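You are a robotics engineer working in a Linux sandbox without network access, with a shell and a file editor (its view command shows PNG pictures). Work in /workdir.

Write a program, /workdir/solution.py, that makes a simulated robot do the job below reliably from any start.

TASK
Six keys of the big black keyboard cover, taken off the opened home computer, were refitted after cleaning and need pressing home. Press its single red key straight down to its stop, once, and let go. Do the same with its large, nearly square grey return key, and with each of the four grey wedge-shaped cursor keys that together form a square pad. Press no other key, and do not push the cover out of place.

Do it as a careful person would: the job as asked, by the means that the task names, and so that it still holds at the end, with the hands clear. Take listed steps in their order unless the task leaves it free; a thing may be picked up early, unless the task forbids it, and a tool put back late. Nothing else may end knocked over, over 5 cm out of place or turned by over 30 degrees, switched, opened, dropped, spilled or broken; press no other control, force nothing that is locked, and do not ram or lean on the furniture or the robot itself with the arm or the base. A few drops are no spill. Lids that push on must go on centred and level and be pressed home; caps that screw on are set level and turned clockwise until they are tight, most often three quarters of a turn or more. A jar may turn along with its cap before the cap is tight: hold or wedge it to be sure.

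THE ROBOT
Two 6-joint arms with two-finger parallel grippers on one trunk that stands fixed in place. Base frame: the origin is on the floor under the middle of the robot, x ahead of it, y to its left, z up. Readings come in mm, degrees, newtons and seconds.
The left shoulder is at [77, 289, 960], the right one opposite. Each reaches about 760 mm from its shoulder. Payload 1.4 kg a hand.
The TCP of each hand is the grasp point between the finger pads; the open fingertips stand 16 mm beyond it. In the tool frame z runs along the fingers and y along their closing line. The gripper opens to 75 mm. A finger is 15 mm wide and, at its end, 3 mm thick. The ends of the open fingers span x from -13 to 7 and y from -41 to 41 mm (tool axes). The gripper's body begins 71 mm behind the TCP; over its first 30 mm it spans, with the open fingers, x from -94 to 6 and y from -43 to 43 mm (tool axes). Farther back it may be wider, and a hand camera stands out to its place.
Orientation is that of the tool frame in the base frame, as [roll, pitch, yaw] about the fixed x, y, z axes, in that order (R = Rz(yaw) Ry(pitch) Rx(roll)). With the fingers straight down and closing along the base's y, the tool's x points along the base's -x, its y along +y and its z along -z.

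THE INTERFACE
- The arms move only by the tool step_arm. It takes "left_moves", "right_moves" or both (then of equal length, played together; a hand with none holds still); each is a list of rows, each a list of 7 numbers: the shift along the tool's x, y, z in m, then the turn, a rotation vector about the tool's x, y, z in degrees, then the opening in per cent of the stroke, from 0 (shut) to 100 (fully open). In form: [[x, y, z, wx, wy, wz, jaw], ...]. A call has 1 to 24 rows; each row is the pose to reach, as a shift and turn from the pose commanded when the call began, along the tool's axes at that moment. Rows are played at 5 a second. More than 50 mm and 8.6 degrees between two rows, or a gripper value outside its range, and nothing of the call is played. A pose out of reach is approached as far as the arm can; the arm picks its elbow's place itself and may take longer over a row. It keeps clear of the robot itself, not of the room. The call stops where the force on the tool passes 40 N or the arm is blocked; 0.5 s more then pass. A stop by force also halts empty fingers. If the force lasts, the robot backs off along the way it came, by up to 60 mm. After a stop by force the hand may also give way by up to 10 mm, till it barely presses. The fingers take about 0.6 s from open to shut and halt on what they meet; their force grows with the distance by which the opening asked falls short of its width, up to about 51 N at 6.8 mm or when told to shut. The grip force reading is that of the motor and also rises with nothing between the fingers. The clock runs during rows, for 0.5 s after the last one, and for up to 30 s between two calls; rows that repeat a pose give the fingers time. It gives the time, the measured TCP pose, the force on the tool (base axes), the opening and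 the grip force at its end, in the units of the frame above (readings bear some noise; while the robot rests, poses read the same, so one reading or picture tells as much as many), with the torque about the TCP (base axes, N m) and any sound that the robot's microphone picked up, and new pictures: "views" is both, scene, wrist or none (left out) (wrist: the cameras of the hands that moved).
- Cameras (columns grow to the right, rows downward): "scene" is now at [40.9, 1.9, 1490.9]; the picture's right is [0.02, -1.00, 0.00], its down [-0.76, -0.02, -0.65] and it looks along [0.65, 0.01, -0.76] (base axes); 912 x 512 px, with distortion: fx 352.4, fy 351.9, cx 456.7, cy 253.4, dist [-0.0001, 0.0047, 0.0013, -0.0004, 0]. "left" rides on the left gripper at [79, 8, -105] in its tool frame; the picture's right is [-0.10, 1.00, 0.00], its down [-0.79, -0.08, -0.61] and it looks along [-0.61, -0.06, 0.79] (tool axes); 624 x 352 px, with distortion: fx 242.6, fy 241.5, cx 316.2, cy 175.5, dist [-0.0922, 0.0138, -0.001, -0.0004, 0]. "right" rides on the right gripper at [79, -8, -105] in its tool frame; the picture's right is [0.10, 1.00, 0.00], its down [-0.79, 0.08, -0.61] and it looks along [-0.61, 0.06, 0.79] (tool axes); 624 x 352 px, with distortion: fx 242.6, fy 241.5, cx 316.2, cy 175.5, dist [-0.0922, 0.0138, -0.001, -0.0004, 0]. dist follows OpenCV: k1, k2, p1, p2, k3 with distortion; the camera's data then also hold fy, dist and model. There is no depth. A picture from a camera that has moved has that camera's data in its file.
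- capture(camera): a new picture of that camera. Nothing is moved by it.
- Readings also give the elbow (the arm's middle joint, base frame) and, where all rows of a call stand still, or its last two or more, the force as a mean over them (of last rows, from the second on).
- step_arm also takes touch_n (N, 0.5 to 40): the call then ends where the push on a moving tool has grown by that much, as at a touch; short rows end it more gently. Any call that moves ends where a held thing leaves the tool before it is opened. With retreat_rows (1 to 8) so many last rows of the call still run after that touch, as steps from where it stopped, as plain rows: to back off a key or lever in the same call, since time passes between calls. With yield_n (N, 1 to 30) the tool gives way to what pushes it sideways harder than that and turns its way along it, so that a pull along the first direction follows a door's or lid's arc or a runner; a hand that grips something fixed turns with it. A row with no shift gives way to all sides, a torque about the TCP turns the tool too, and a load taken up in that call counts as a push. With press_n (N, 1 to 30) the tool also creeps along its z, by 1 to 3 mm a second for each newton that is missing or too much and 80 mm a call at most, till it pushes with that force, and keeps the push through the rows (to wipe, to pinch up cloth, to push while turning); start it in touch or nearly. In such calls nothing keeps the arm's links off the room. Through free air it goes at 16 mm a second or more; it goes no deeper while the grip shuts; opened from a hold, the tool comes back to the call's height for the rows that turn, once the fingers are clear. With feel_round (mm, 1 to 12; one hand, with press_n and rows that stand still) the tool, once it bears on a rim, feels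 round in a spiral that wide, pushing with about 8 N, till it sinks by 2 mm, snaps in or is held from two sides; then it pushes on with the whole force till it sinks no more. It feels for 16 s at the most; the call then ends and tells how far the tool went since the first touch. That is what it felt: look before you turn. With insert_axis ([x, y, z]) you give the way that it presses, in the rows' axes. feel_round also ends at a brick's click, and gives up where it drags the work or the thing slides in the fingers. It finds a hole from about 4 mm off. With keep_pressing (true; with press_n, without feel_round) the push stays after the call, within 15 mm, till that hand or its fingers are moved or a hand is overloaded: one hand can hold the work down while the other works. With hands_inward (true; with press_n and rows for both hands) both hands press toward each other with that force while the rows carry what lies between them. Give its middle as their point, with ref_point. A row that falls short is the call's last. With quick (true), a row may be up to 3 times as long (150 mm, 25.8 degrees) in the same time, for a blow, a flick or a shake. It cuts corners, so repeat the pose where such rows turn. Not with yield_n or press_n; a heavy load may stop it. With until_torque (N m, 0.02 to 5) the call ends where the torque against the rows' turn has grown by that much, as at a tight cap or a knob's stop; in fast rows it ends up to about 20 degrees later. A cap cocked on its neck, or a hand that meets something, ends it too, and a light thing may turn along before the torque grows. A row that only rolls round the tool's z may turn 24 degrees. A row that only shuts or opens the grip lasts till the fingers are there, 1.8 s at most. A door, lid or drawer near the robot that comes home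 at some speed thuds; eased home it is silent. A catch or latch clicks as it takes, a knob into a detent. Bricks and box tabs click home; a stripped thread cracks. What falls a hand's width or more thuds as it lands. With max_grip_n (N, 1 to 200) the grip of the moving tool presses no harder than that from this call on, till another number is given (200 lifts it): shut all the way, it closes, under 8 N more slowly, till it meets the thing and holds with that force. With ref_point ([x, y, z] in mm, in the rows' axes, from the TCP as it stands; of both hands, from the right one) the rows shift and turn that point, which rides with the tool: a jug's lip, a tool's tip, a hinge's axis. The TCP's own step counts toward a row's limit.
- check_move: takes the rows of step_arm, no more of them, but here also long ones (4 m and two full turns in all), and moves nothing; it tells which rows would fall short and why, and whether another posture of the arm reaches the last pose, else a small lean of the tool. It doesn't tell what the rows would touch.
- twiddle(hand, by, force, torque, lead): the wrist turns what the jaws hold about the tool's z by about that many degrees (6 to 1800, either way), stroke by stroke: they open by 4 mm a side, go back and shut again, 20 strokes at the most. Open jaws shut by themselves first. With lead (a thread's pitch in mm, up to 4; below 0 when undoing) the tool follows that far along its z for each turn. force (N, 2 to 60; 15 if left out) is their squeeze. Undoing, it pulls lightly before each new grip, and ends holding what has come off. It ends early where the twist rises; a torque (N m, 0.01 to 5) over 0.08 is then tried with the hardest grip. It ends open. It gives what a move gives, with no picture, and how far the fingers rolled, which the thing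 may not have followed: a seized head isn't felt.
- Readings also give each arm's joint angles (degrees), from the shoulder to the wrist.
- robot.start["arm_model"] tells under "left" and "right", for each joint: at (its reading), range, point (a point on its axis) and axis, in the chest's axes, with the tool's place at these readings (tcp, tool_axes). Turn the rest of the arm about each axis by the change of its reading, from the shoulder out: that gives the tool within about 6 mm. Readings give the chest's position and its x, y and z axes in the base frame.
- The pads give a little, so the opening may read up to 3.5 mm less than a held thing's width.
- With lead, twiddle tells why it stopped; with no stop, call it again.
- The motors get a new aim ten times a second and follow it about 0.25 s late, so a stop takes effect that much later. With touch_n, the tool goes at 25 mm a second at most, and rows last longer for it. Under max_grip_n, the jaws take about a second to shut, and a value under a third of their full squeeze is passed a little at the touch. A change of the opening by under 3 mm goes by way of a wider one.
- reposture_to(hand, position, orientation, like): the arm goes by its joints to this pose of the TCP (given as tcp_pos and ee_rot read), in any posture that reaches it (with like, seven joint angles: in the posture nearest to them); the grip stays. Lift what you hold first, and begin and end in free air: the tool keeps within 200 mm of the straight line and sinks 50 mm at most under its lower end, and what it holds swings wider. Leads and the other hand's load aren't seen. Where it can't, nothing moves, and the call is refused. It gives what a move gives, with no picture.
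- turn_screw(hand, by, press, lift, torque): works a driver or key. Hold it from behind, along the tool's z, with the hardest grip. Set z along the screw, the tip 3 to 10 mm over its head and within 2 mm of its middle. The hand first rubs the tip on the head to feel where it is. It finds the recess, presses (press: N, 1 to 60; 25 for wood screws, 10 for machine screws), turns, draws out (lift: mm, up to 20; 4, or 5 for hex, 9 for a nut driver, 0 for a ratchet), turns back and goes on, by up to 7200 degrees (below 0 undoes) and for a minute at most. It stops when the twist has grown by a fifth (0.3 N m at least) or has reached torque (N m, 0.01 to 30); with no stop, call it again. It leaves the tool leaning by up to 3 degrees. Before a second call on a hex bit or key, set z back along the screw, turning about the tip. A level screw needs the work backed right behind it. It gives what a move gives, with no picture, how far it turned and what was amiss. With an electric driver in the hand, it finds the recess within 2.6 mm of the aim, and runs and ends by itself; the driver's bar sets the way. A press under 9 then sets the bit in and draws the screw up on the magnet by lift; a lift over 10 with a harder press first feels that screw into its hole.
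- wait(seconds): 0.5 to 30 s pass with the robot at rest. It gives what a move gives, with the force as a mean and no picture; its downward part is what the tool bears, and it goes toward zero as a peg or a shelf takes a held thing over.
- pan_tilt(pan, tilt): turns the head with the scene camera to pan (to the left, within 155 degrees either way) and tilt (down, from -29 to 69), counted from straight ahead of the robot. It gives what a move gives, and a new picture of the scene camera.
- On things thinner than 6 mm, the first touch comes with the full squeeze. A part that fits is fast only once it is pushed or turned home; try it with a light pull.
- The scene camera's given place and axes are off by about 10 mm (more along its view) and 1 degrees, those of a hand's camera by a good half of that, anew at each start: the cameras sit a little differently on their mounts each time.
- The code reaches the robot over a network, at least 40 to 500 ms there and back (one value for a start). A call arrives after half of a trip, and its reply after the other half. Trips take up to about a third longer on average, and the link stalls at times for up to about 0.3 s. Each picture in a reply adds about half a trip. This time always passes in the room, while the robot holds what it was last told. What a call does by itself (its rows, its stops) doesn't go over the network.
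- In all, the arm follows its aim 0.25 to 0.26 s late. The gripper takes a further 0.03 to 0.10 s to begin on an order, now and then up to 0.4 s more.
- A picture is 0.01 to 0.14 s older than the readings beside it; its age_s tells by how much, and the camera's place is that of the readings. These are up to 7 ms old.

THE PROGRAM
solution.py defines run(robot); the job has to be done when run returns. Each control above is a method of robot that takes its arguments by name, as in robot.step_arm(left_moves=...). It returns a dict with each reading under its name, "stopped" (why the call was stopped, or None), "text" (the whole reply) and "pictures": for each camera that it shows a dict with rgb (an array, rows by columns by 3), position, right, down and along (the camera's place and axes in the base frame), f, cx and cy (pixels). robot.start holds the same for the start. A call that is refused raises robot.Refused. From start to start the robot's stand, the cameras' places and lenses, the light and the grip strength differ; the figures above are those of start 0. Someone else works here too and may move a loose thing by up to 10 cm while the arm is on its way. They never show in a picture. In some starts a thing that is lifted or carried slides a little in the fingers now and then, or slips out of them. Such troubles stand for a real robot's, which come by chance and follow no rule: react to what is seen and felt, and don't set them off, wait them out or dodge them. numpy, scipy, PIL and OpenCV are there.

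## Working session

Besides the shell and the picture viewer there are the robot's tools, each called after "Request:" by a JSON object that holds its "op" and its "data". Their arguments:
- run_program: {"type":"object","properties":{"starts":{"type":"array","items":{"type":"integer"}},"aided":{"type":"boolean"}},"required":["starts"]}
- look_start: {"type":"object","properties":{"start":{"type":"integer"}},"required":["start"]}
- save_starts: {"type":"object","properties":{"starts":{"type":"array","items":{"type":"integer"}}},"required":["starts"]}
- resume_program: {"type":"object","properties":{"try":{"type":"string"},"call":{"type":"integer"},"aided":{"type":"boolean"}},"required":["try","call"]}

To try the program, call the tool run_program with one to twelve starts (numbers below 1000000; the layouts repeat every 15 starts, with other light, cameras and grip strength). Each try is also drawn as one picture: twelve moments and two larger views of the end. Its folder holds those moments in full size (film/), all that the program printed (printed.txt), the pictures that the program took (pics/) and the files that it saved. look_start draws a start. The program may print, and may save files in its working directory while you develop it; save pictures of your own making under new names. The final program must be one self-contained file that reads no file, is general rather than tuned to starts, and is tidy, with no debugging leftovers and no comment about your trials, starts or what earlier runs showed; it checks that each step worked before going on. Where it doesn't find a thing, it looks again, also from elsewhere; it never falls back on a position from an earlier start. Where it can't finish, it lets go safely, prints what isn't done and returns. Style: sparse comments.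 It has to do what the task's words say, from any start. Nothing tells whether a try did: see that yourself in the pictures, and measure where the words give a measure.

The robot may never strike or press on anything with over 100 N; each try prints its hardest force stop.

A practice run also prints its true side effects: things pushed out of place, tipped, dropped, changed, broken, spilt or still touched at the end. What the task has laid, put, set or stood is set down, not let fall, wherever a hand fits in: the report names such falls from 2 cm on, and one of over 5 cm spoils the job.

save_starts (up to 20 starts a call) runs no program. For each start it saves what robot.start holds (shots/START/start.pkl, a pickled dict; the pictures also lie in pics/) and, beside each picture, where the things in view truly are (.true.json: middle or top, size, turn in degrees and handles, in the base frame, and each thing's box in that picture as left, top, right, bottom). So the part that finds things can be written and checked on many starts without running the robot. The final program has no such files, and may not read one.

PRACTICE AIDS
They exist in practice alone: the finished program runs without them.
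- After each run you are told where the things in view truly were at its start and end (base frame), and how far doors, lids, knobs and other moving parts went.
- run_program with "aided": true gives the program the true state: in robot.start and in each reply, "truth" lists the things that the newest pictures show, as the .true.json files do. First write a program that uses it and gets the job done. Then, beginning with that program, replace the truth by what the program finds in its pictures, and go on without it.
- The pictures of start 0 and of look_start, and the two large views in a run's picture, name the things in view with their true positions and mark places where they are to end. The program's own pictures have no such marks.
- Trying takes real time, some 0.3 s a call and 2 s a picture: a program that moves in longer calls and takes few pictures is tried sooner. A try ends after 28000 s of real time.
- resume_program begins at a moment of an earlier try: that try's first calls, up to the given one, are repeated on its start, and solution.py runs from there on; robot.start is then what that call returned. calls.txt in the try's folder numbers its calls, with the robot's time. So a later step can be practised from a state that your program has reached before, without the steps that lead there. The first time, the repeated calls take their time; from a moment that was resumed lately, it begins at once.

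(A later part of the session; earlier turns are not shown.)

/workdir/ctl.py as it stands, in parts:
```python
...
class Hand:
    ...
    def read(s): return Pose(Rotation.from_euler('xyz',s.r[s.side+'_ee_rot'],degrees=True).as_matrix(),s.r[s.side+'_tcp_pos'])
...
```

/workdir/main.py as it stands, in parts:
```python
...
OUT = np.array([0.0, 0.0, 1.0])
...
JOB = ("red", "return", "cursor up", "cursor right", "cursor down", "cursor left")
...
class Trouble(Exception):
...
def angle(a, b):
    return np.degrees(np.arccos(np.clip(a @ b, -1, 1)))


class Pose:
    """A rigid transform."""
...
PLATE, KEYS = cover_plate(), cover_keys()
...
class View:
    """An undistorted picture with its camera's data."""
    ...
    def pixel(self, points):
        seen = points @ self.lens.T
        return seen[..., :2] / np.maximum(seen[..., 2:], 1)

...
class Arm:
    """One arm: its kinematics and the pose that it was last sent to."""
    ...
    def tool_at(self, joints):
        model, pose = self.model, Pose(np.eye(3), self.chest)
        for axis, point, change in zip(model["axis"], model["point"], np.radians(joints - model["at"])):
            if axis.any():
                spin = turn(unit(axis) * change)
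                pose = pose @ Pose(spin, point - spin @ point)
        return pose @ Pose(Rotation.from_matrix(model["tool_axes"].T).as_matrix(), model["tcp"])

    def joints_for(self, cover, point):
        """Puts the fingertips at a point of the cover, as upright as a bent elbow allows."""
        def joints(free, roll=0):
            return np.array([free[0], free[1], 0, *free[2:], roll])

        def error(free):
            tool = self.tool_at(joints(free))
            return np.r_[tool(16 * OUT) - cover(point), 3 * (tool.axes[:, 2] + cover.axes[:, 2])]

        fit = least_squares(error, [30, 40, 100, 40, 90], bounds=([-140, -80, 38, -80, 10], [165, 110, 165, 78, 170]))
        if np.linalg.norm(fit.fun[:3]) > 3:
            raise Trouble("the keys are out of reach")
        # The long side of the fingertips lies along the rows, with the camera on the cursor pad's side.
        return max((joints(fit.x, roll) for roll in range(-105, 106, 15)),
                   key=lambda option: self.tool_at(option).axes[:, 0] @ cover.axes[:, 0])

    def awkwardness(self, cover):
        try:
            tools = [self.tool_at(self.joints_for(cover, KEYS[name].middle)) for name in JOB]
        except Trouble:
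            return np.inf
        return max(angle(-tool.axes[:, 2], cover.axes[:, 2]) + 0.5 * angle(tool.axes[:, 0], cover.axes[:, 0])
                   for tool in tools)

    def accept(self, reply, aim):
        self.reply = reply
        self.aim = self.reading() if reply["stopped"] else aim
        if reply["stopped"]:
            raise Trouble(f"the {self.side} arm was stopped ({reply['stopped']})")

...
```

```bash
cd /workdir; cat > t17.py <<'E'
import pickle,numpy as np,time
import main as M
np.set_printoptions(precision=1,suppress=True,linewidth=220)
O,RB,K=pickle.load(open('kb.pkl','rb'))
class R: start=pickle.load(open('runs/007_start2/log.pkl','rb'))[0][0][2]
print(R.start['arm_model']['right'])
for off in([0,0,0],[-50,100,0],[-50,50,0],[-50,200,0],[70,70,0],[100,0,0],[-150,50,0],[0,-100,0]):
    C=M.Pose(RB,O+off+RB[:,2]*6)
    for s in('left','right'):
        A=M.Arm(R,s);t=time.time();a=A.awkwardness(C);t=time.time()-t
        if a<np.inf: print(off,s,round(a),[round(M.angle(-A.tool_at(A.joints_for(C,M.KEYS[n].middle)).axes[:,2],RB[:,2])) for n in M.JOB],A.joints_for(C,M.KEYS['red'].middle),round(t,1))
        else: print(off,s,a)
E
python t17.py
```

```text
{'at': [25.44, 7.05, 0.0, 85.03, 87.61, 89.6, 25.6], 'range': [[-148.0, 173.0], [-88.0, 118.0], [0.0, 0.0], [2.0, 175.0], [-88.0, 88.0], [2.0, 178.0], [-118.0, 118.0]], 'point': [[60.0, -300.0, -40.9], [78.1, -291.4, 0.0], [78.1, -291.4, 0.0], [107.3, -277.5, 262.0], [330.4, -171.4, 313.1], [366.4, -154.3, 239.3], [330.8, -170.9, 203.8]], 'axis': [[0.0, 0.0, 1.0], [-0.4295, 0.9031, 0.0], [0.0, 0.0, 0.0], [-0.4295, 0.9031, 0.0], [-0.4295, 0.9031, 0.0], [-0.9031, -0.4295, -0.0055], [0.002, 0.0086, -1.0]], 'slides': [False, False, False, False, False, False, False], 'tcp': [287.1, -169.7, 72.7], 'tool_axes':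 [[-1.0, 0.0028, -0.002], [0.0028, 1.0, 0.0086], [0.002, 0.0086, -1.0]]}
[0, 0, 0] left 100 [45, 40, 59, 65, 56, 51] [ 29.7  72.9   0.   38.   20.3  99.2 105. ] 1.0
[0, 0, 0] right 41 [35, 20, 32, 30, 24, 26] [  24.2   71.7    0.    38.    25.1   86.5 -105. ] 1.1
[-50, 100, 0] left 66 [24, 18, 33, 36, 30, 27] [ 24.   67.9   0.   38.   45.9 100.  105. ] 1.1
[-50, 100, 0] right 41 [36, 21, 31, 28, 21, 25] [  34.1   72.1    0.    38.    23.    88.1 -105. ] 1.0
[-50, 50, 0] left 75 [29, 24, 39, 43, 37, 33] [ 28.3  68.7   0.   38.   40.7 100.1 105. ] 0.8
[-50, 50, 0] right 34 [30, 15, 26, 23, 17, 19] [  30.3   70.2    0.    38.    31.5   87.4 -105. ] 1.1
[-50, 200, 0] left 51 [16, 8, 23, 26, 20, 17] [ 14.5  67.    0.   38.   53.   99.4 105. ] 1.5
[-50, 200, 0] right 57 [55, 35, 45, 40, 34, 38] [ 40.9  79.2   0.   38.   -3.   89.4 -90. ] 1.3
[70, 70, 0] left inf
[70, 70, 0] right 79 [71, 43, 61, 57, 46, 50] [ 27.5  86.3   0.   38.  -25.6  89.2 -90. ] 1.2
[100, 0, 0] left inf
[100, 0, 0] right 80 [69, 43, 64, 61, 49, 52] [ 21.6  85.3   0.   38.  -22.3  88.6 -90. ] 1.0
[-150, 50, 0] left 59 [11, 7, 21, 25, 20, 16] [ 33.6  66.5   0.   38.   62.5 100.8 105. ] 1.4
[-150, 50, 0] right 14 [11, 0, 6, 3, 0, 0] [  35.6   66.7    0.    38.    53.6   88.1 -105. ] 1.4
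[0, -100, 0] left inf
[0, -100, 0] right 38 [27, 14, 27, 26, 19, 20] [  15.5   69.4    0.    38.    35.9   84.9 -105. ] 1.3
```

Request:
{"op": "run_program", "data": {"starts": [0,1,2], "aided": true}}

```text
start 0: the program ran to its end; ended at 210 s after 65 calls; force stops 0; side effects: none; picture: runs/009_start0/film.png
truly, at the start (base frame, mm): computer second stop key middle [669.0, -13.0, 802.0], slid to -0.0 (shut 0.0, open 4.0); computer return key middle [619.0, -52.0, 790.0], slid to -0.0 (shut 0.0, open 4.0); computer cursor up key middle [685.0, -75.0, 793.0], slid to -0.0 (shut 0.0, open 4.0); computer cursor right key middle [685.0, -106.0, 789.0], slid to -0.0 (shut 0.0, open 4.0); computer cursor down key middle [654.0, -106.0, 785.0], slid to -0.0 (shut 0.0, open 4.0); computer cursor left key middle [654.0, -75.0, 789.0], slid to -0.0 (shut 0.0, open 4.0); computer second shift key middle [415.0, 108.0, 784.0], slid to -0.0 (shut 0.0, open 4.0); computer ctrl key middle [425.0, 125.0, 788.0], slid to -0.0 (shut 0.0, open 4.0); computer tab key middle [438.0, 138.0, 791.0], slid to -0.0 (shut 0.0, open 4.0); computer letter a key middle [443.0, 106.0, 788.0], slid to -0.0 (shut 0.0, open 4.0); computer letter z key middle [437.0, 86.0, 784.0], slid to -0.0 (shut 0.0, open 4.0); computer caps key middle [429.0, 68.0, 780.0], slid to -0.0 (shut 0.0, open 4.0); computer letter q key middle [457.0, 120.0, 791.0], slid to -0.0 (shut 0.0, open 4.0); computer esc key middle [458.0, 145.0, 795.0], slid to -0.0 (shut 0.0, open 4.0); computer letter s key middle [457.0, 93.0, 788.0], slid to -0.0 (shut 0.0, open 4.0); computer letter x key middle [451.0, 73.0, 784.0], slid to -0.0 (shut 0.0, open 4.0)
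truly, at the end (base frame, mm): computer second stop key middle [670.0, -13.0, 802.0], slid to -0.0 (shut 0.0, open 4.0); computer return key middle [620.0, -52.0, 790.0], slid to -0.0 (shut 0.0, open 4.0); computer cursor up key middle [686.0, -74.0, 793.0], slid to -0.0 (shut 0.0, open 4.0); computer cursor right key middle [686.0, -105.0, 789.0], slid to -0.0 (shut 0.0, open 4.0); computer cursor down key middle [656.0, -105.0, 785.0], slid to -0.0 (shut 0.0, open 4.0); computer cursor left key middle [655.0, -75.0, 789.0], slid to -0.0 (shut 0.0, open 4.0); video adapter cover middle [393.0, -421.0, 776.0], turned -37.0 degrees; game cartridge middle [412.0, 411.0, 758.0], turned -93.0 degrees; game cartridge middle [507.0, 413.0, 758.0], turned -92.0 degrees; opened home computer middle [503.0, -340.0, 789.0], turned -37.0 degrees; computer function one key middle [480.0, 173.0, 802.0], slid to -0.0 (shut 0.0, open 4.0); computer tab key middle [438.0, 138.0, 791.0], slid to -0.0 (shut 0.0, open 4.0); program cartridge middle [602.0, 406.0, 758.0], turned -88.0 degrees; computer esc key middle [458.0, 145.0, 795.0], slid to -0.0 (shut 0.0, open 4.0); computer ctrl key middle [425.0, 125.0, 788.0], slid to -0.0 (shut 0.0, open 4.0); computer function two key middle [502.0, 152.0, 802.0], slid to -0.0 (shut 0.0, open 4.0)
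truly, parts that move: computer second stop key slides from 0 (shut) to 4 (open) mm: -0 at the start, -0 to 3.5 on the way, -0 at the end; computer return key slides from 0 (shut) to 4 (open) mm: -0 at the start, -0 to 3.5 on the way, -0 at the end; computer cursor up key slides from 0 (shut) to 4 (open) mm: -0 at the start, -0 to 3.5 on the way, -0 at the end; computer cursor right key slides from 0 (shut) to 4 (open) mm: -0 at the start, -0 to 3.5 on the way, -0 at the end; computer cursor down key slides from 0 (shut) to 4 (open) mm: -0 at the start, -0 to 3.5 on the way, -0 at the end; computer cursor left key slides from 0 (shut) to 4 (open) mm: -0 at the start, -0 to 3.5 on the way, -0 at the end; computer second shift key slides from 0 (shut) to 4 (open) mm: -0 at the start, -0 to -0 on the way, -0 at the end; computer ctrl key slides from 0 (shut) to 4 (open) mm: -0 at the start, -0 to -0 on the way, -0 at the end
right end [319.6 141.2] tip [  1.3 -14.6 136.6] 1
red from [ 0.9  0.  17.5] to [ 3.3  4.4 -1.2] lag 20 key 0.5 4.25 m 0.87 2 True
return from [ 0.5  0.1 16.7] to [ 3.   2.5 -0.4] lag 20 key 0.0 4.0 m 0.91 2 True
cursor up from [ 1.7 -1.  18. ] to [ 4.7  3.2 -1. ] lag 20 key 0.0 3.5 m 0.87 2 True
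cursor right from [ 2.1  0.2 10. ] to [7.1 7.2 2. ] lag 20 key 2.0 3.5 m 0.81 2 True
Trouble: the hand camera does not see the keys
cursor down from [-0.6 -0.1  7.8] to [ 3.6  5.1 -1. ] lag 20 key -0.25 4.0 m 0.90 2 True
cursor left from [ 0.7  0.3 17. ] to [ 3.3  4.1 -0.7] lag 20 key 0.75 4.0 m 0.90 2 True
All six keys were pressed to their stops and let go.

start 1: the program ran to its end; ended at 172 s after 62 calls; force stops 0; side effects: none; picture: runs/009_start1/film.png
truly, at the start (base frame, mm): computer second stop key middle [619.0, 87.0, 802.0], slid to -0.0 (shut 0.0, open 4.0); computer return key middle [569.0, 48.0, 790.0], slid to -0.0 (shut 0.0, open 4.0); computer cursor up key middle [635.0, 25.0, 793.0], slid to -0.0 (shut 0.0, open 4.0); computer cursor right key middle [635.0, -5.0, 789.0], slid to -0.0 (shut 0.0, open 4.0); computer cursor down key middle [605.0, -6.0, 785.0], slid to -0.0 (shut 0.0, open 4.0); computer cursor left key middle [604.0, 25.0, 789.0], slid to -0.0 (shut 0.0, open 4.0); computer second shift key middle [365.0, 208.0, 784.0], slid to -0.0 (shut 0.0, open 4.0); computer caps key middle [379.0, 168.0, 780.0], slid to -0.0 (shut 0.0, open 4.0); computer ctrl key middle [375.0, 225.0, 788.0], slid to -0.0 (shut 0.0, open 4.0); computer letter z key middle [387.0, 187.0, 784.0], slid to -0.0 (shut 0.0, open 4.0); computer letter a key middle [393.0, 207.0, 788.0], slid to -0.0 (shut 0.0, open 4.0); computer letter x key middle [401.0, 173.0, 784.0], slid to -0.0 (shut 0.0, open 4.0); computer code key middle [396.0, 152.0, 780.0], slid to -0.0 (shut 0.0, open 4.0); computer tab key middle [388.0, 238.0, 791.0], slid to -0.0 (shut 0.0, open 4.0); computer letter s key middle [407.0, 193.0, 788.0],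 slid to -0.0 (shut 0.0, open 4.0); computer letter q key middle [407.0, 220.0, 791.0], slid to -0.0 (shut 0.0, open 4.0)
truly, at the end (base frame, mm): computer second stop key middle [620.0, 87.0, 802.0], slid to -0.0 (shut 0.0, open 4.0); computer return key middle [570.0, 48.0, 790.0], slid to -0.0 (shut 0.0, open 4.0); computer cursor up key middle [636.0, 26.0, 793.0], slid to -0.0 (shut 0.0, open 4.0); computer cursor right key middle [636.0, -5.0, 789.0], slid to -0.0 (shut 0.0, open 4.0); computer cursor down key middle [605.0, -5.0, 785.0], slid to -0.0 (shut 0.0, open 4.0); computer cursor left key middle [605.0, 26.0, 789.0], slid to -0.0 (shut 0.0, open 4.0); video adapter cover middle [343.0, -321.0, 776.0], turned -37.0 degrees; game cartridge middle [362.0, 512.0, 758.0], turned -93.0 degrees; computer function one key middle [430.0, 273.0, 802.0], slid to -0.0 (shut 0.0, open 4.0); game cartridge middle [457.0, 514.0, 758.0], turned -92.0 degrees; computer tab key middle [388.0, 238.0, 791.0], slid to -0.0 (shut 0.0, open 4.0); computer esc key middle [408.0, 245.0, 795.0], slid to -0.0 (shut 0.0, open 4.0); computer ctrl key middle [375.0, 225.0, 788.0], slid to -0.0 (shut 0.0, open 4.0); computer function two key middle [452.0, 252.0, 802.0], slid to -0.0 (shut 0.0, open 4.0); computer second shift key middle [366.0, 208.0, 784.0], slid to -0.0 (shut 0.0, open 4.0); computer letter q key middle [407.0, 220.0, 791.0], slid to -0.0 (shut 0.0, open 4.0)
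truly, parts that move: computer second stop key slides from 0 (shut) to 4 (open) mm: -0 at the start, -0 to 3.5 on the way, -0 at the end; computer return key slides from 0 (shut) to 4 (open) mm: -0 at the start, -0 to 3.5 on the way, -0 at the end; computer cursor up key slides from 0 (shut) to 4 (open) mm: -0 at the start, -0 to 3.5 on the way, -0 at the end; computer cursor right key slides from 0 (shut) to 4 (open) mm: -0 at the start, -0 to 3.5 on the way, -0 at the end; computer cursor down key slides from 0 (shut) to 4 (open) mm: -0 at the start, -0 to 3.5 on the way, -0 at the end; computer cursor left key slides from 0 (shut) to 4 (open) mm: -0 at the start, -0 to 3.5 on the way, -0 at the end; computer second shift key slides from 0 (shut) to 4 (open) mm: -0 at the start, -0 to -0 on the way, -0 at the end; computer caps key slides from 0 (shut) to 4 (open) mm: -0 at the start, -0 to -0 on the way, -0 at the end
right end [304.2 160.5] tip [ -7.2  -4.1 138.8] 1
red from [-1.1  0.6 17.7] to [ 0.2  5.  -1.9] lag 19 key 0.25 4.0 m 0.83 2 True
return from [-0.   1.4 15.9] to [ 0.3  0.8 -1.6] lag 19 key -0.25 3.75 m 0.89 2 True
cursor up from [1.6 0.4 8.2] to [ 3.7  5.7 -1.1] lag 19 key 0.5 3.5 m 0.88 2 True
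cursor right from [ 0.7  2.3 10.1] to [2.3 5.2 0.6] lag 20 key 1.0 3.0 m 0.84 2 True
cursor down from [-1.1 -0.8 16.5] to [ 0.8  2.8 -1.8] lag 18 key -0.5 3.25 m 0.87 2 True
cursor left from [-0.1  1.5 16.8] to [ 1.5  3.7 -1.4] lag 20 key 0.75 4.0 m 0.90 2 True
All six keys were pressed to their stops and let go.

start 2: the program ran to its end; ended at 150 s after 51 calls; force stops 0; side effects: none; picture: runs/009_start2/film.png
truly, at the start (base frame, mm): computer second stop key middle [619.0, 37.0, 802.0], slid to -0.0 (shut 0.0, open 4.0); computer return key middle [569.0, -2.0, 790.0], slid to -0.0 (shut 0.0, open 4.0); computer cursor up key middle [635.0, -25.0, 793.0], slid to -0.0 (shut 0.0, open 4.0); computer cursor right key middle [635.0, -56.0, 789.0], slid to -0.0 (shut 0.0, open 4.0); computer cursor down key middle [604.0, -56.0, 785.0], slid to -0.0 (shut 0.0, open 4.0); computer cursor left key middle [604.0, -25.0, 789.0], slid to -0.0 (shut 0.0, open 4.0); game cartridge middle [362.0, 461.0, 758.0], turned -93.0 degrees; game cartridge middle [457.0, 463.0, 758.0], turned -92.0 degrees; video adapter cover middle [343.0, -371.0, 776.0], turned -37.0 degrees; computer function one key middle [430.0, 223.0, 802.0], slid to -0.0 (shut 0.0, open 4.0); desk mat middle [499.0, -150.0, 751.0], turned -90.0 degrees; computer tab key middle [388.0, 188.0, 791.0], slid to -0.0 (shut 0.0, open 4.0); computer esc key middle [408.0, 195.0, 795.0], slid to -0.0 (shut 0.0, open 4.0); opened home computer middle [453.0, -290.0, 789.0], turned -37.0 degrees; computer ctrl key middle [375.0, 175.0, 788.0], slid to -0.0 (shut 0.0, open 4.0); computer space key middle [459.0, 40.0, 780.0], slid to -0.0 (shut 0.0, open 4.0)
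truly, at the end (base frame, mm): computer second stop key middle [621.0, 38.0, 802.0], slid to -0.0 (shut 0.0, open 4.0); computer return key middle [571.0, -2.0, 790.0], slid to -0.0 (shut 0.0, open 4.0); computer cursor up key middle [637.0, -24.0, 793.0], slid to -0.0 (shut 0.0, open 4.0); computer cursor right key middle [637.0, -55.0, 789.0], slid to -0.0 (shut 0.0, open 4.0); computer cursor down key middle [607.0, -55.0, 785.0], slid to -0.0 (shut 0.0, open 4.0); computer cursor left key middle [606.0, -24.0, 789.0], slid to -0.0 (shut 0.0, open 4.0); video adapter cover middle [343.0, -371.0, 776.0], turned -37.0 degrees; game cartridge middle [362.0, 461.0, 758.0], turned -93.0 degrees; game cartridge middle [457.0, 463.0, 758.0], turned -92.0 degrees; opened home computer middle [453.0, -290.0, 789.0], turned -37.0 degrees; computer function one key middle [431.0, 223.0, 802.0], slid to -0.0 (shut 0.0, open 4.0); computer esc key middle [409.0, 195.0, 795.0], slid to -0.0 (shut 0.0, open 4.0); computer tab key middle [389.0, 188.0, 791.0], slid to -0.0 (shut 0.0, open 4.0); computer ctrl key middle [376.0, 175.0, 788.0], slid to -0.0 (shut 0.0, open 4.0); computer function two key middle [453.0, 202.0, 802.0], slid to -0.0 (shut 0.0, open 4.0); program cartridge middle [552.0, 456.0, 758.0], turned -88.0 degrees
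truly, parts that move: computer second stop key slides from 0 (shut) to 4 (open) mm: -0 at the start, -0 to 3.5 on the way, -0 at the end; computer return key slides from 0 (shut) to 4 (open) mm: -0 at the start, -0 to 3.5 on the way, -0 at the end; computer cursor up key slides from 0 (shut) to 4 (open) mm: -0 at the start, -0 to 3.5 on the way, -0 at the end; computer cursor right key slides from 0 (shut) to 4 (open) mm: -0 at the start, -0 to 3.5 on the way, -0 at the end; computer cursor down key slides from 0 (shut) to 4 (open) mm: -0 at the start, -0 to 3.5 on the way, -0 at the end; computer cursor left key slides from 0 (shut) to 4 (open) mm: -0 at the start, -0 to 3.5 on the way, -0 at the end; computer function one key slides from 0 (shut) to 4 (open) mm: -0 at the start, -0 to -0 on the way, -0 at the end; computer tab key slides from 0 (shut) to 4 (open) mm: -0 at the start, -0 to -0 on the way, -0 at the end
right end [309.  156.5] tip [ -4.7  -6.7 144. ] 1
red from [-0.2 -1.2  9.2] to [ 0.9  4.6 -2. ] lag 19 key 0.25 4.0 m 0.88 2 True
return from [ 1.1 -1.1 16.7] to [ 1.5 -3.4 -1.4] lag 19 key -0.25 3.75 m 0.92 2 True
cursor up from [ 0.1 -1.5  9.7] to [ 3.1  4.5 -2. ] lag 19 key 0.25 3.5 m 0.89 2 True
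cursor right from [ 1.5 -1.6  7.3] to [5.6 3.9 0.4] lag 19 key 1.0 2.75 m 0.80 2 True
cursor down from [-1.3  0.2  9.5] to [-0.8 -1.5 -1.8] lag 19 key 0.0 3.5 m 0.89 2 True
cursor left from [-0.4  1.4 17.5] to [-1.2 -0.8 -2. ] lag 19 key 1.0 4.0 m 0.90 2 True
All six keys were pressed to their stops and let go.
```

```bash
cd /workdir; cut -c1-170 runs/009_start0/trace.txt; cat > t13.py <<'E'
import pickle,sys,cv2,numpy as np
import main as M
L,notes=pickle.load(open(f'runs/{sys.argv[1]}/log.pkl','rb'));N={n[0]:n for n in notes};out=[]
full=sys.argv[2]=='f'
for i in map(int,sys.argv[3:]):
    V=M.View(list(L[i][2]['pictures'].values())[0]);n=N.get(i);c=np.int32(notes[0][11]);z=1 if full else 5
    o=np.array([0,0]) if full else c-[60,55]
    im=np.clip(V.rgb if full else cv2.resize(V.rgb[o[1]:o[1]+90,o[0]:o[0]+120],None,fx=z,fy=z,interpolation=cv2.INTER_CUBIC),0,255).astype('u1')
    if n:
      P=M.Pose(n[8],n[9])
      for k in M.KEYS.values():
        cv2.polylines(im,[np.int32(np.clip((V.pixel(P(k.top))-o+.5)*z,-9999,9999))],True,(0,255,0),1)
    cv2.putText(im,str(i),(5,20),0,.7,(255,255,0),2);out.append(im)
while len(out)%3: out.append(out[0]*0)
cv2.imwrite('v/a.png',np.vstack([np.hstack(out[r*3:r*3+3]) for r in range(len(out)//3)])[...,::-1])
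E
```

```text
9 red r tip [ 49.3  -5.3 148.9] lag [  0.3  -1.9 -10.8] F [ 2.6  5.9 -1. ] [  56.7   37.2   45.8 -105. ] key -0.25 m 0.96 [678.1 -19.8 813.4] 
10 red r tip [ 8.5  2.4 52.2] lag [1.6 2.6 9.9] F [0.9 1.8 1.8] [  55.7   66.6    9.9 -101.5] key -0.25 m 0.92 [672.9 -14.5 815.8] 
11 red r tip [ 2.8  1.8 28.9] lag [ 2.5  3.8 10.4] F [0.7 0.2 2.4] [  58.3   67.2    6.7 -101. ] key 0.25 m 0.90 [672.  -13.2 816.1] 
12 red r tip [ 0.9  0.  17.5] lag [2.4 2.8 8.7] F [0.7 0.7 2.2] [  59.5   67.5    5.3 -100.9] key 0.50 m 0.89 [671.6 -12.7 816.4] 
13 red r tip [ 2.7  3.  -0.9] lag [ 4.  8. 17.] F [-0.3 -3.7  4.5] [  62.8   66.3    2.1 -100.8] key 3.75 m 0.87 [670.5 -11.4 816.1] 
14 red r tip [ 3.3  4.4 -1.2] lag [ 4.8 10.2 19.6] F [-0.9 -2.7  5.4] [  63.1   66.3    1.3 -100.8] key 4.25 m 0.87 [670.4 -11.5 815.8] 
15 red r tip [ 2.5  7.  22.4] lag [  0.3  -5.9 -12.4] F [ 0.  -0.3 -2.5] [  61.4   60.8   11.8 -100.8] key 0.50 m 0.89 [672.4 -12.4 817.5] 
16 return r tip [-7.1 -1.4 40.1] lag [-1.9 -1.6 -6.8] F [ 1.   4.1 -2.4] [  50.5   70.8   27.4 -100.2] key -0.25 m 0.95 [675.8 -15.7 815.7] 
17 return r tip [ 1.5 -0.1 28.1] lag [-0.2  2.5  7.4] F [-1.1 -2.   2.1] [  52.4   70.9   24.5 -100.7] key 0.00 m 0.94 [674.8 -15.1 814.3] 
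18 return r tip [ 1.8 -2.  14.3] lag [-0.1  1.1  5.4] F [-1.8 -4.8  2.8] [  54.    70.9   23.1 -100.6] key 0.00 m 0.93 [674.1 -13.3 814.3] 
19 return r tip [ 1.8 -2.6 10.6] lag [ 0.5 -0.7  4.4] F [-1.8 -6.2  2.7] [  54.6   70.9   22.7 -100.6] key 0.00 m 0.92 [673.4 -11.7 814. ] 
20 return r tip [ 0.9 -3.   5.9] lag [ 1.  -2.1  3.5] F [-1.2 -7.1  2.4] [  55.2   70.5   22.7 -100.4] key -0.25 m 0.92 [672.8 -11.  814.6] 
21 return r tip [ 2.2  8.1 30.5] lag [ -0.3  -5.1 -12. ] F [ 0.3 -0.6 -2.5] [  55.1   63.6   30.6 -100.4] key -0.50 m 0.94 [674.1 -12.3 815.8] 
22 return r tip [-1.7 -2.7 37. ] lag [-0.8 -2.8 -8.2] F [ 2.3  7.7 -2.8] [  51.5   69.6   28.2 -100.4] key -0.25 m 0.94 [674.7 -13.2 815.6] 
23 return r tip [ 0.4  2.  28. ] lag [0.8 3.5 8. ] F [0.2 0.3 2. ] [  52.5   70.9   24.1 -100.4] key -0.25 m 0.94 [674.  -13.3 814.6] 
24 return r tip [ 0.5  0.1 16.7] lag [0.5 3.1 7.5] F [-0.4 -1.4  2. ] [  53.6   71.4   22.4 -100.4] key 0.00 m 0.93 [673.7 -12.8 814.6] 
25 return r tip [ 2.4  1.7 -0.5] lag [ 2.8  7.4 17.5] F [-0.9 -3.5  5.7] [  56.1   71.3   19.2 -100.4] key 3.75 m 0.91 [673.2 -12.1 813.8] 
26 return r tip [ 3.   2.5 -0.4] lag [ 3.   9.5 20.3] F [0.2 0.4 5.3] [  56.1   71.5   18.8 -100.4] key 4.00 m 0.91 [672.9 -12.  814. ] 
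27 return r tip [ 2.8  6.7 22.4] lag [ -0.9  -5.6 -13. ] F [-0.3 -0.4 -2.5] [  55.8   64.4   29.  -100.4] key -0.25 m 0.93 [674.8 -13.5 815.9] 
28 cursor up r tip [-3.2  6.  48.9] lag [-0.8  1.4  2.1] F [0.7 2.7 0.4] [  55.3   68.    11.9 -101.1] key 0.00 m 0.90 [675.  -17.3 813.6] 
29 cursor up r tip [ 0.9  1.3 27.9] lag [-0.8  4.6  8.7] F [-0.5  1.5  1.7] [  57.5   69.6    7.7 -101.1] key 1.00 m 0.88 [674.1 -16.7 813.4] 
30 cursor up r tip [ 1.7 -1.  18. ] lag [-0.1  3.   8.3] F [-0.8 -1.8  2.4] [  58.8   69.6    6.4 -101.1] key 0.00 m 0.89 [674.  -15.7 809.3] 
31 cursor up r tip [ 4.1  1.7 -1. ] lag [ 2.6  7.2 16.8] F [-2.7 -5.7  5.4] [  62.1   68.7    2.9 -101.1] key 3.50 m 0.87 [672.8 -14.3 809.3] 
32 cursor up r tip [ 4.7  3.2 -1. ] lag [ 3.8  9.6 19.7] F [-1.8 -4.   5.6] [  62.3   68.7    2.2 -101.2] key 3.50 m 0.87 [672.8 -14.5 809.5] 
33 cursor up r tip [ 4.7  5.3 21.8] lag [ -2.   -5.  -13.5] F [ 0.4  1.2 -3.2] [  60.6   63.3   12.5 -101.2] key 0.25 m 0.88 [674.2 -15.3 811.8] 
34 cursor right r tip [-3.5  2.6 36.7] lag [-2.7  1.  -8.2] F [ 2.1  7.1 -3.7] [  56.    67.8   14.9 -101. ] key 0.00 m 0.90 [675.9 -17.8 809.2] 
35 cursor right r tip [ 1.3 -0.3 31.3] lag [ 0.2  5.1 11.1] F [-0.3  0.8  2.3] [  56.3   69.9   11.3 -101. ] key 1.00 m 0.88 [674.1 -17.5 808. ] 
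36 cursor right r tip [ 1.6 -5.1 19.2] lag [-1.3 -0.   4.2] F [-3.5 -6.7  4. ] [  58.3   69.8   10.4 -101. ] key 1.00 m 0.88 [674.3 -14.  808.5] 
37 cursor right r tip [ 5.1 -1.6 11.4] lag [0.4 1.1 4.4] F [-3.  -7.8  4.9] [  60.5   67.5   10.3 -100.9] key 1.50 m 0.86 [674.4 -10.  805.3] 
38 cursor right r tip [ 2.1  0.2 10. ] lag [2.9 2.3 7.9] F [-0.2 -1.7  2.2] [  60.6   67.5    9.9 -100.6] key 2.00 m 0.87 [673.2 -10.1 807. ] 
39 cursor right r tip [5.7 6.3 1.5] lag [12.2 11.  18.4] F [ 0.6 -1.8  6. ] [  62.7   66.4    6.9 -100.5] key 3.50 m 0.84 [678.1  -8.3 790.8] 
40 cursor right r tip [7.1 7.2 2. ] lag [15.1 14.3 19.7] F [ 1.2 -1.8  5.6] [  62.8   66.4    6.4 -100.5] key 3.50 m 0.81 [681.9  -7.1 785.8] 
49 cursor right r tip [-25.2  51.5 152.1] lag [  0.4  -1.8 -12.4] F [-0.8 -2.6 -2.6] [  56.7   37.6   45.4 -104.9] key 0.75 m 0.96 [678.7 -19.6 813. ] 
50 cursor down r tip [ 2.2  7.9 55.8] lag [-1.2  5.3  8.3] F [-0.   0.9  1.8] [  51.7   69.6   22.  -100.9] key -0.25 m 0.93 [675.6 -18.2 810.8] 
51 cursor down r tip [ 2.6 -0.7 27. ] lag [-0.6  4.4  8.4] F [-1.  -0.8  2.1] [  53.8   72.8   16.8 -100.9] key -0.25 m 0.92 [674.4 -16.9 810.7] 
52 cursor down r tip [ 2.7 -3.6 15.6] lag [-0.1  1.6  6.2] F [-1.3 -2.4  2.3] [  55.2   72.8   15.9 -100.8] key -0.25 m 0.92 [673.5 -14.6 810.5] 
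53 cursor down r tip [ 2.9 -4.3  9. ] lag [ 1.2 -1.3  3.4] F [-2.1 -6.8  2.5] [  56.3   72.    15.8 -100.1] key 0.00 m 0.90 [672.5 -12.6 810.8] 
54 cursor down r tip [-0.6 -0.1  7.8] lag [ 0.9 -0.3  4.8] F [-3.1 -8.1  3.4] [ 56.8  71.3  15.9 -99.7] key -0.25 m 0.91 [672.5 -12.3 810.9] 
55 cursor down r tip [ 2.8  4.1 -1.2] lag [ 4.2  6.9 16.9] F [-1.2 -2.3  5.5] [ 58.7  70.4  13.5 -99.7] key 3.75 m 0.90 [672.4 -12.  810.4] 
56 cursor down r tip [ 3.6  5.1 -1. ] lag [ 4.6  8.8 20.3] F [-0.7 -1.8  4.8] [ 58.8  70.5  13.1 -99.7] key 4.00 m 0.90 [671.8 -11.6 810.3] 
57 cursor down r tip [ 2.7  8.5 23.8] lag [ -0.5  -5.8 -11.6] F [-0.3 -0.7 -2.4] [ 57.6  64.5  23.1 -99.7] key -0.50 m 0.92 [673.5 -13.3 812.4] 
58 cursor left r tip [ 0.4 -4.6 35.3] lag [ 1.  -3.7 -8.8] F [ 3.5  8.4 -2.9] [  54.    69.3   20.4 -100.5] key 0.75 m 0.91 [674.1 -13.3 813.8] 
59 cursor left r tip [ 1.2  1.  28.6] lag [3.  2.2 8.7] F [ 0.  -1.   2.2] [  55.1   69.8   17.2 -100.4] key 0.50 m 0.91 [673.4 -12.6 812.6] 
60 cursor left r tip [ 0.7  0.3 17. ] lag [2.8 1.9 8.2] F [-0.6 -2.2  2.9] [  56.5   69.8   15.7 -100.4] key 0.75 m 0.91 [673.3 -12.  812.9] 
61 cursor left r tip [ 2.5  2.8 -0.8] lag [ 4.8  6.8 17.3] F [-1.  -3.1  4.9] [  59.3   69.3   12.4 -100.3] key 4.00 m 0.89 [672.3 -11.3 812.3] 
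62 cursor left r tip [ 3.3  4.1 -0.7] lag [ 5.8  9.  20.3] F [-0.5 -1.4  4.6] [  59.5   69.4   11.9 -100.3] key 4.00 m 0.90 [672.2 -11.3 812.1] 
63 cursor left r tip [ 2.4  7.9 23.9] lag [  0.5  -5.7 -11.6] F [-0.1 -0.4 -2.6] [  58.4   62.9   22.4 -100.4] key 0.50 m 0.91 [674.  -12.4 814. ] 
```

```bash
cd /workdir; python t13.py 009_start0 f 30 35 37 38 39 40 41 55 61
```

```text
(no output)
```

View /workdir/v/a.png

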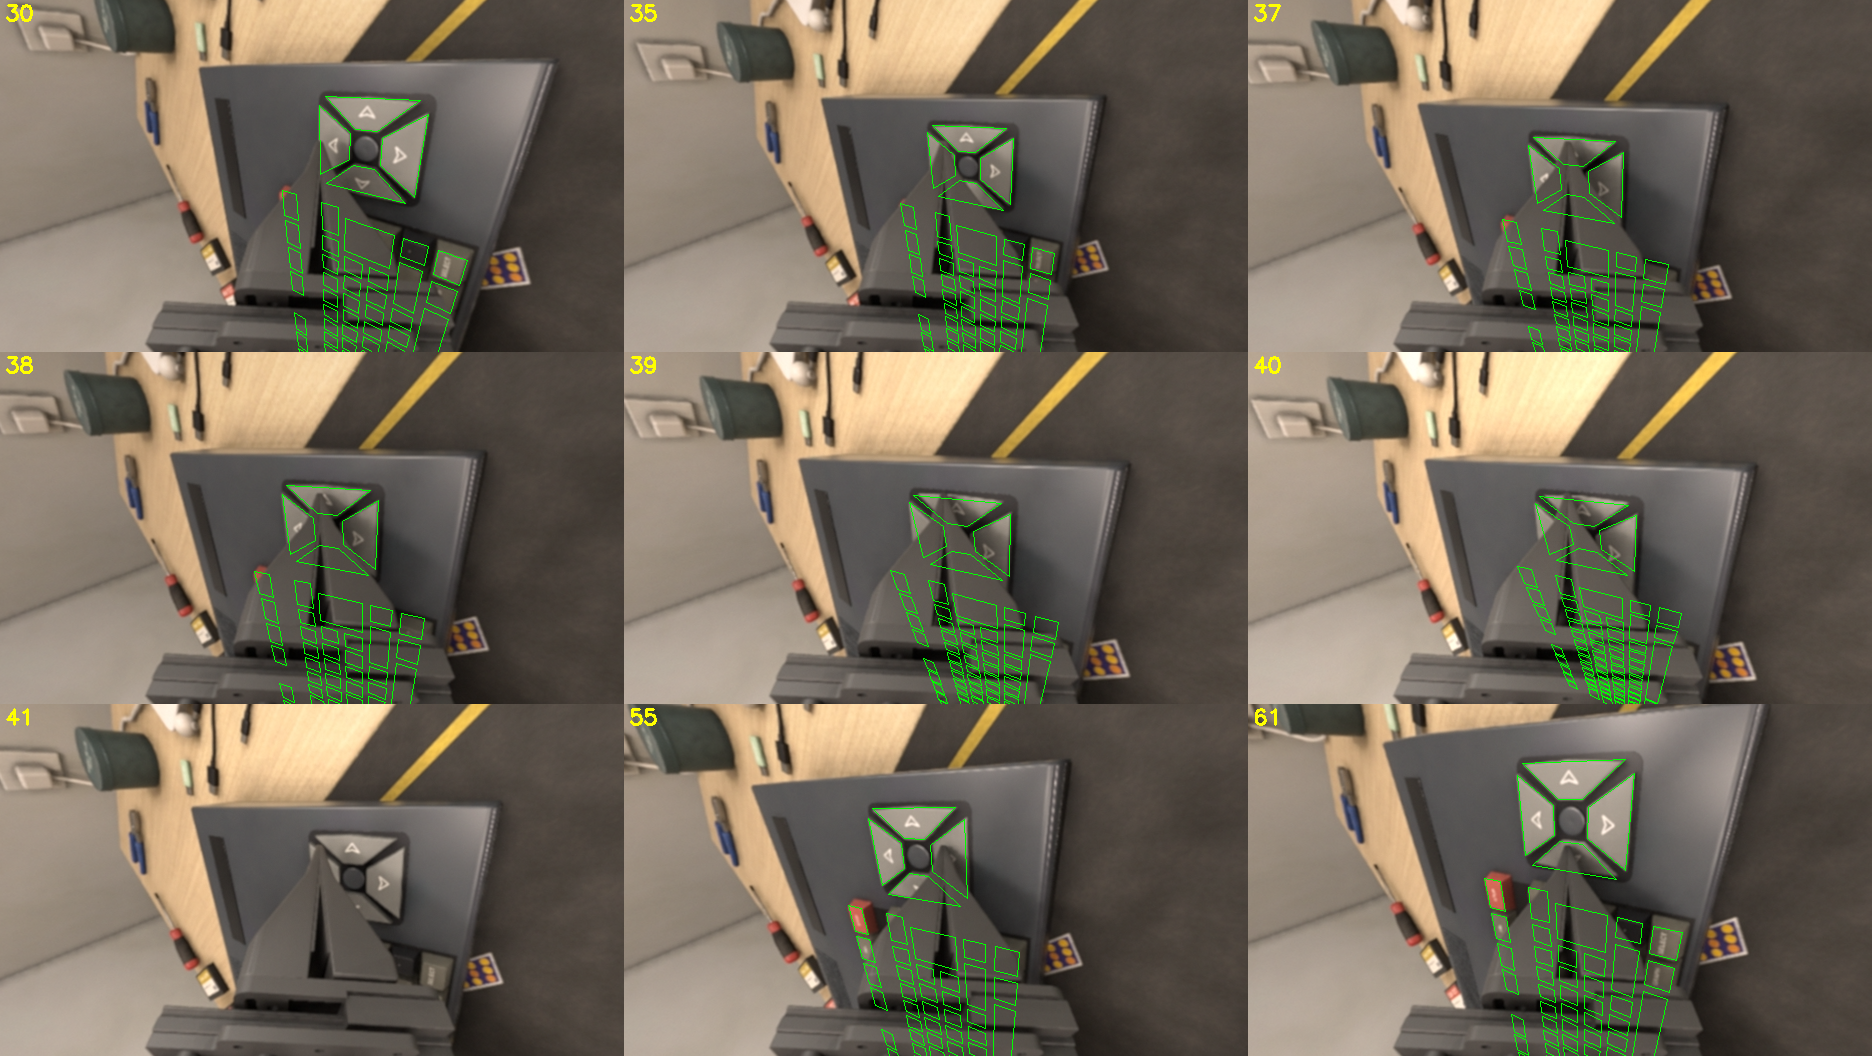

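```bash
cd /workdir; python - <<'E'
import re
s=open('main.py').read()
a=s.index("    def joints_for(self, cover, point):");b=s.index("    def accept(self")
s=s[:a]+'''    def joints_for(self, cover, point):
        """Puts the fingertips at a point of the cover, as upright as a bent elbow allows.

        The hand camera goes on the side of the main keys, where the fingers don't hide them.
        """
        def error(free):
            tool = self.tool_at(np.insert(free, 2, 0))
            return np.r_[tool(16 * OUT) - cover(point), 3 * (tool.axes[:, 2] + cover.axes[:, 2]),
                         tool.axes[:, 0] + cover.axes[:, 0]]

        limits = [-140, -80, 38, -80, 10, -105], [165, 110, 165, 78, 170, 105]
        fit = min((least_squares(error, [30, 60, 50, 50, 90, roll], bounds=limits) for roll in (-90, 90)),
                  key=lambda fit: fit.cost)
        if np.linalg.norm(fit.fun[:3]) > 3:
            raise Trouble("the keys are out of reach")
        return np.insert(fit.x, 2, 0)

    def awkwardness(self, cover):
        try:
            tools = [self.tool_at(self.joints_for(cover, KEYS[name].middle)) for name in JOB]
        except Trouble:
            return np.inf
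        return max(angle(-tool.axes[:, 2], cover.axes[:, 2]) + 0.3 * angle(-tool.axes[:, 0], cover.axes[:, 0])
                   for tool in tools)

'''+s[b:]
open('main.py','w').write(s)
E
cat > t17.py <<'E'
import pickle,numpy as np,time
import main as M
np.set_printoptions(precision=1,suppress=True,linewidth=220)
O,RB,K=pickle.load(open('kb.pkl','rb'))
class R: start=pickle.load(open('runs/007_start2/log.pkl','rb'))[0][0][2]
for off in([0,0,0],[-50,100,0],[-50,50,0],[-50,200,0],[70,70,0],[100,0,0],[-150,50,0],[0,-100,0]):
    C=M.Pose(RB,O+off+RB[:,2]*6)
    for s in('left','right'):
        A=M.Arm(R,s);t=time.time();a=A.awkwardness(C);t=time.time()-t
        if a<np.inf:
            T=[A.tool_at(A.joints_for(C,M.KEYS[n].middle)).axes for n in M.JOB]
            print(off,s,round(a),'lean',[round(M.angle(-x[:,2],RB[:,2])) for x in T],'twist',[round(M.angle(-x[:,0],RB[:,0])) for x in T],A.joints_for(C,M.KEYS['red'].middle),A.joints_for(C,M.KEYS['cursor right'].middle),round(t,1))
        else: print(off,s,a)
E
python t17.py
```

```text
[0, 0, 0] left 87 lean [34, 32, 49, 52, 46, 40] twist [86, 74, 87, 119, 91, 89] [  33.4   74.1    0.    38.    30.7   99.7 -105. ] [ 32.6  81.5   0.   38.    5.5 101.1 105. ] 2.6
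[0, 0, 0] right 34 lean [23, 12, 22, 20, 15, 16] twist [37, 19, 37, 35, 25, 27] [ 20.6  72.3   0.   38.   36.5  86.5 105. ] [11.9 72.8  0.  38.  39.4 84.6 94. ] 1.9
[-50, 100, 0] left 49 lean [21, 17, 28, 30, 28, 25] twist [31, 20, 51, 61, 44, 36] [ 27.4  68.8   0.   38.   48.3 101.  -47.6] [ 34.7  73.3   0.   38.   35.9 100.5 -74.2] 5.9
[-50, 100, 0] right 33 lean [24, 11, 19, 17, 12, 14] twist [28, 17, 31, 28, 19, 23] [ 30.6  72.6   0.   38.   34.5  88.5 105. ] [22.2 72.1  0.  38.  42.6 86.2 96.2] 1.7
[-50, 50, 0] left 59 lean [26, 23, 32, 33, 32, 29] twist [41, 28, 70, 87, 65, 51] [ 31.8  69.7   0.   38.   43.7 101.1 -53.9] [  38.2   75.     0.    38.    32.1  100.1 -100.5] 6.8
[-50, 50, 0] right 27 lean [18, 7, 16, 14, 9, 11] twist [29, 10, 26, 23, 14, 17] [ 26.4  70.8   0.   38.   42.6  87.  101.6] [17.6 71.1  0.  38.  47.  85.  86.4] 1.8
[-50, 200, 0] left 33 lean [14, 7, 20, 22, 18, 15] twist [19, 8, 30, 35, 24, 20] [ 17.9  67.9   0.   38.   55.4 100.4 -45.1] [ 26.2  70.9   0.   38.   44.8 100.7 -52.7] 3.3
[-50, 200, 0] right 49 lean [43, 23, 33, 28, 22, 26] twist [21, 22, 26, 28, 27, 25] [ 38.8  79.3   0.   38.    9.1  94.3 105. ] [ 30.8  75.7   0.   38.   27.2  89.4 105. ] 1.6
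[70, 70, 0] left inf
[70, 70, 0] right 69 lean [59, 31, 50, 46, 35, 39] twist [34, 35, 38, 39, 39, 37] [ 26.6  85.8   0.   38.  -11.7  98.8 105. ] [ 18.   81.6   0.   38.    5.5  92.  105. ] 1.4
[100, 0, 0] left inf
[100, 0, 0] right 69 lean [57, 32, 53, 50, 38, 41] twist [39, 40, 43, 45, 44, 42] [ 20.6  84.9   0.   38.   -9.2  97.4 105. ] [ 12.4  83.1   0.   38.    0.7  92.8 105. ] 1.7
[-150, 50, 0] left 33 lean [10, 7, 21, 25, 20, 16] twist [11, 7, 22, 27, 20, 16] [ 35.1  66.8   0.   38.   62.8 101.2 -16.2] [ 41.6  69.7   0.   38.   46.5 101.  -18.4] 4.9
[-150, 50, 0] right 4 lean [3, 0, 0, 0, 0, 0] twist [4, 0, 0, 0, 0, 0] [30.9 67.3  0.  38.  61.4 87.2 79.6] [21.4 62.4  0.  50.5 56.9 85.5 66.2] 2.4
[0, -100, 0] left inf
[0, -100, 0] right 28 lean [18, 8, 19, 18, 13, 14] twist [30, 12, 32, 31, 21, 22] [11.3 70.3  0.  38.  44.5 84.1 88.2] [ 2.5 71.7  0.  38.  43.5 82.7 80.5] 2.4
```

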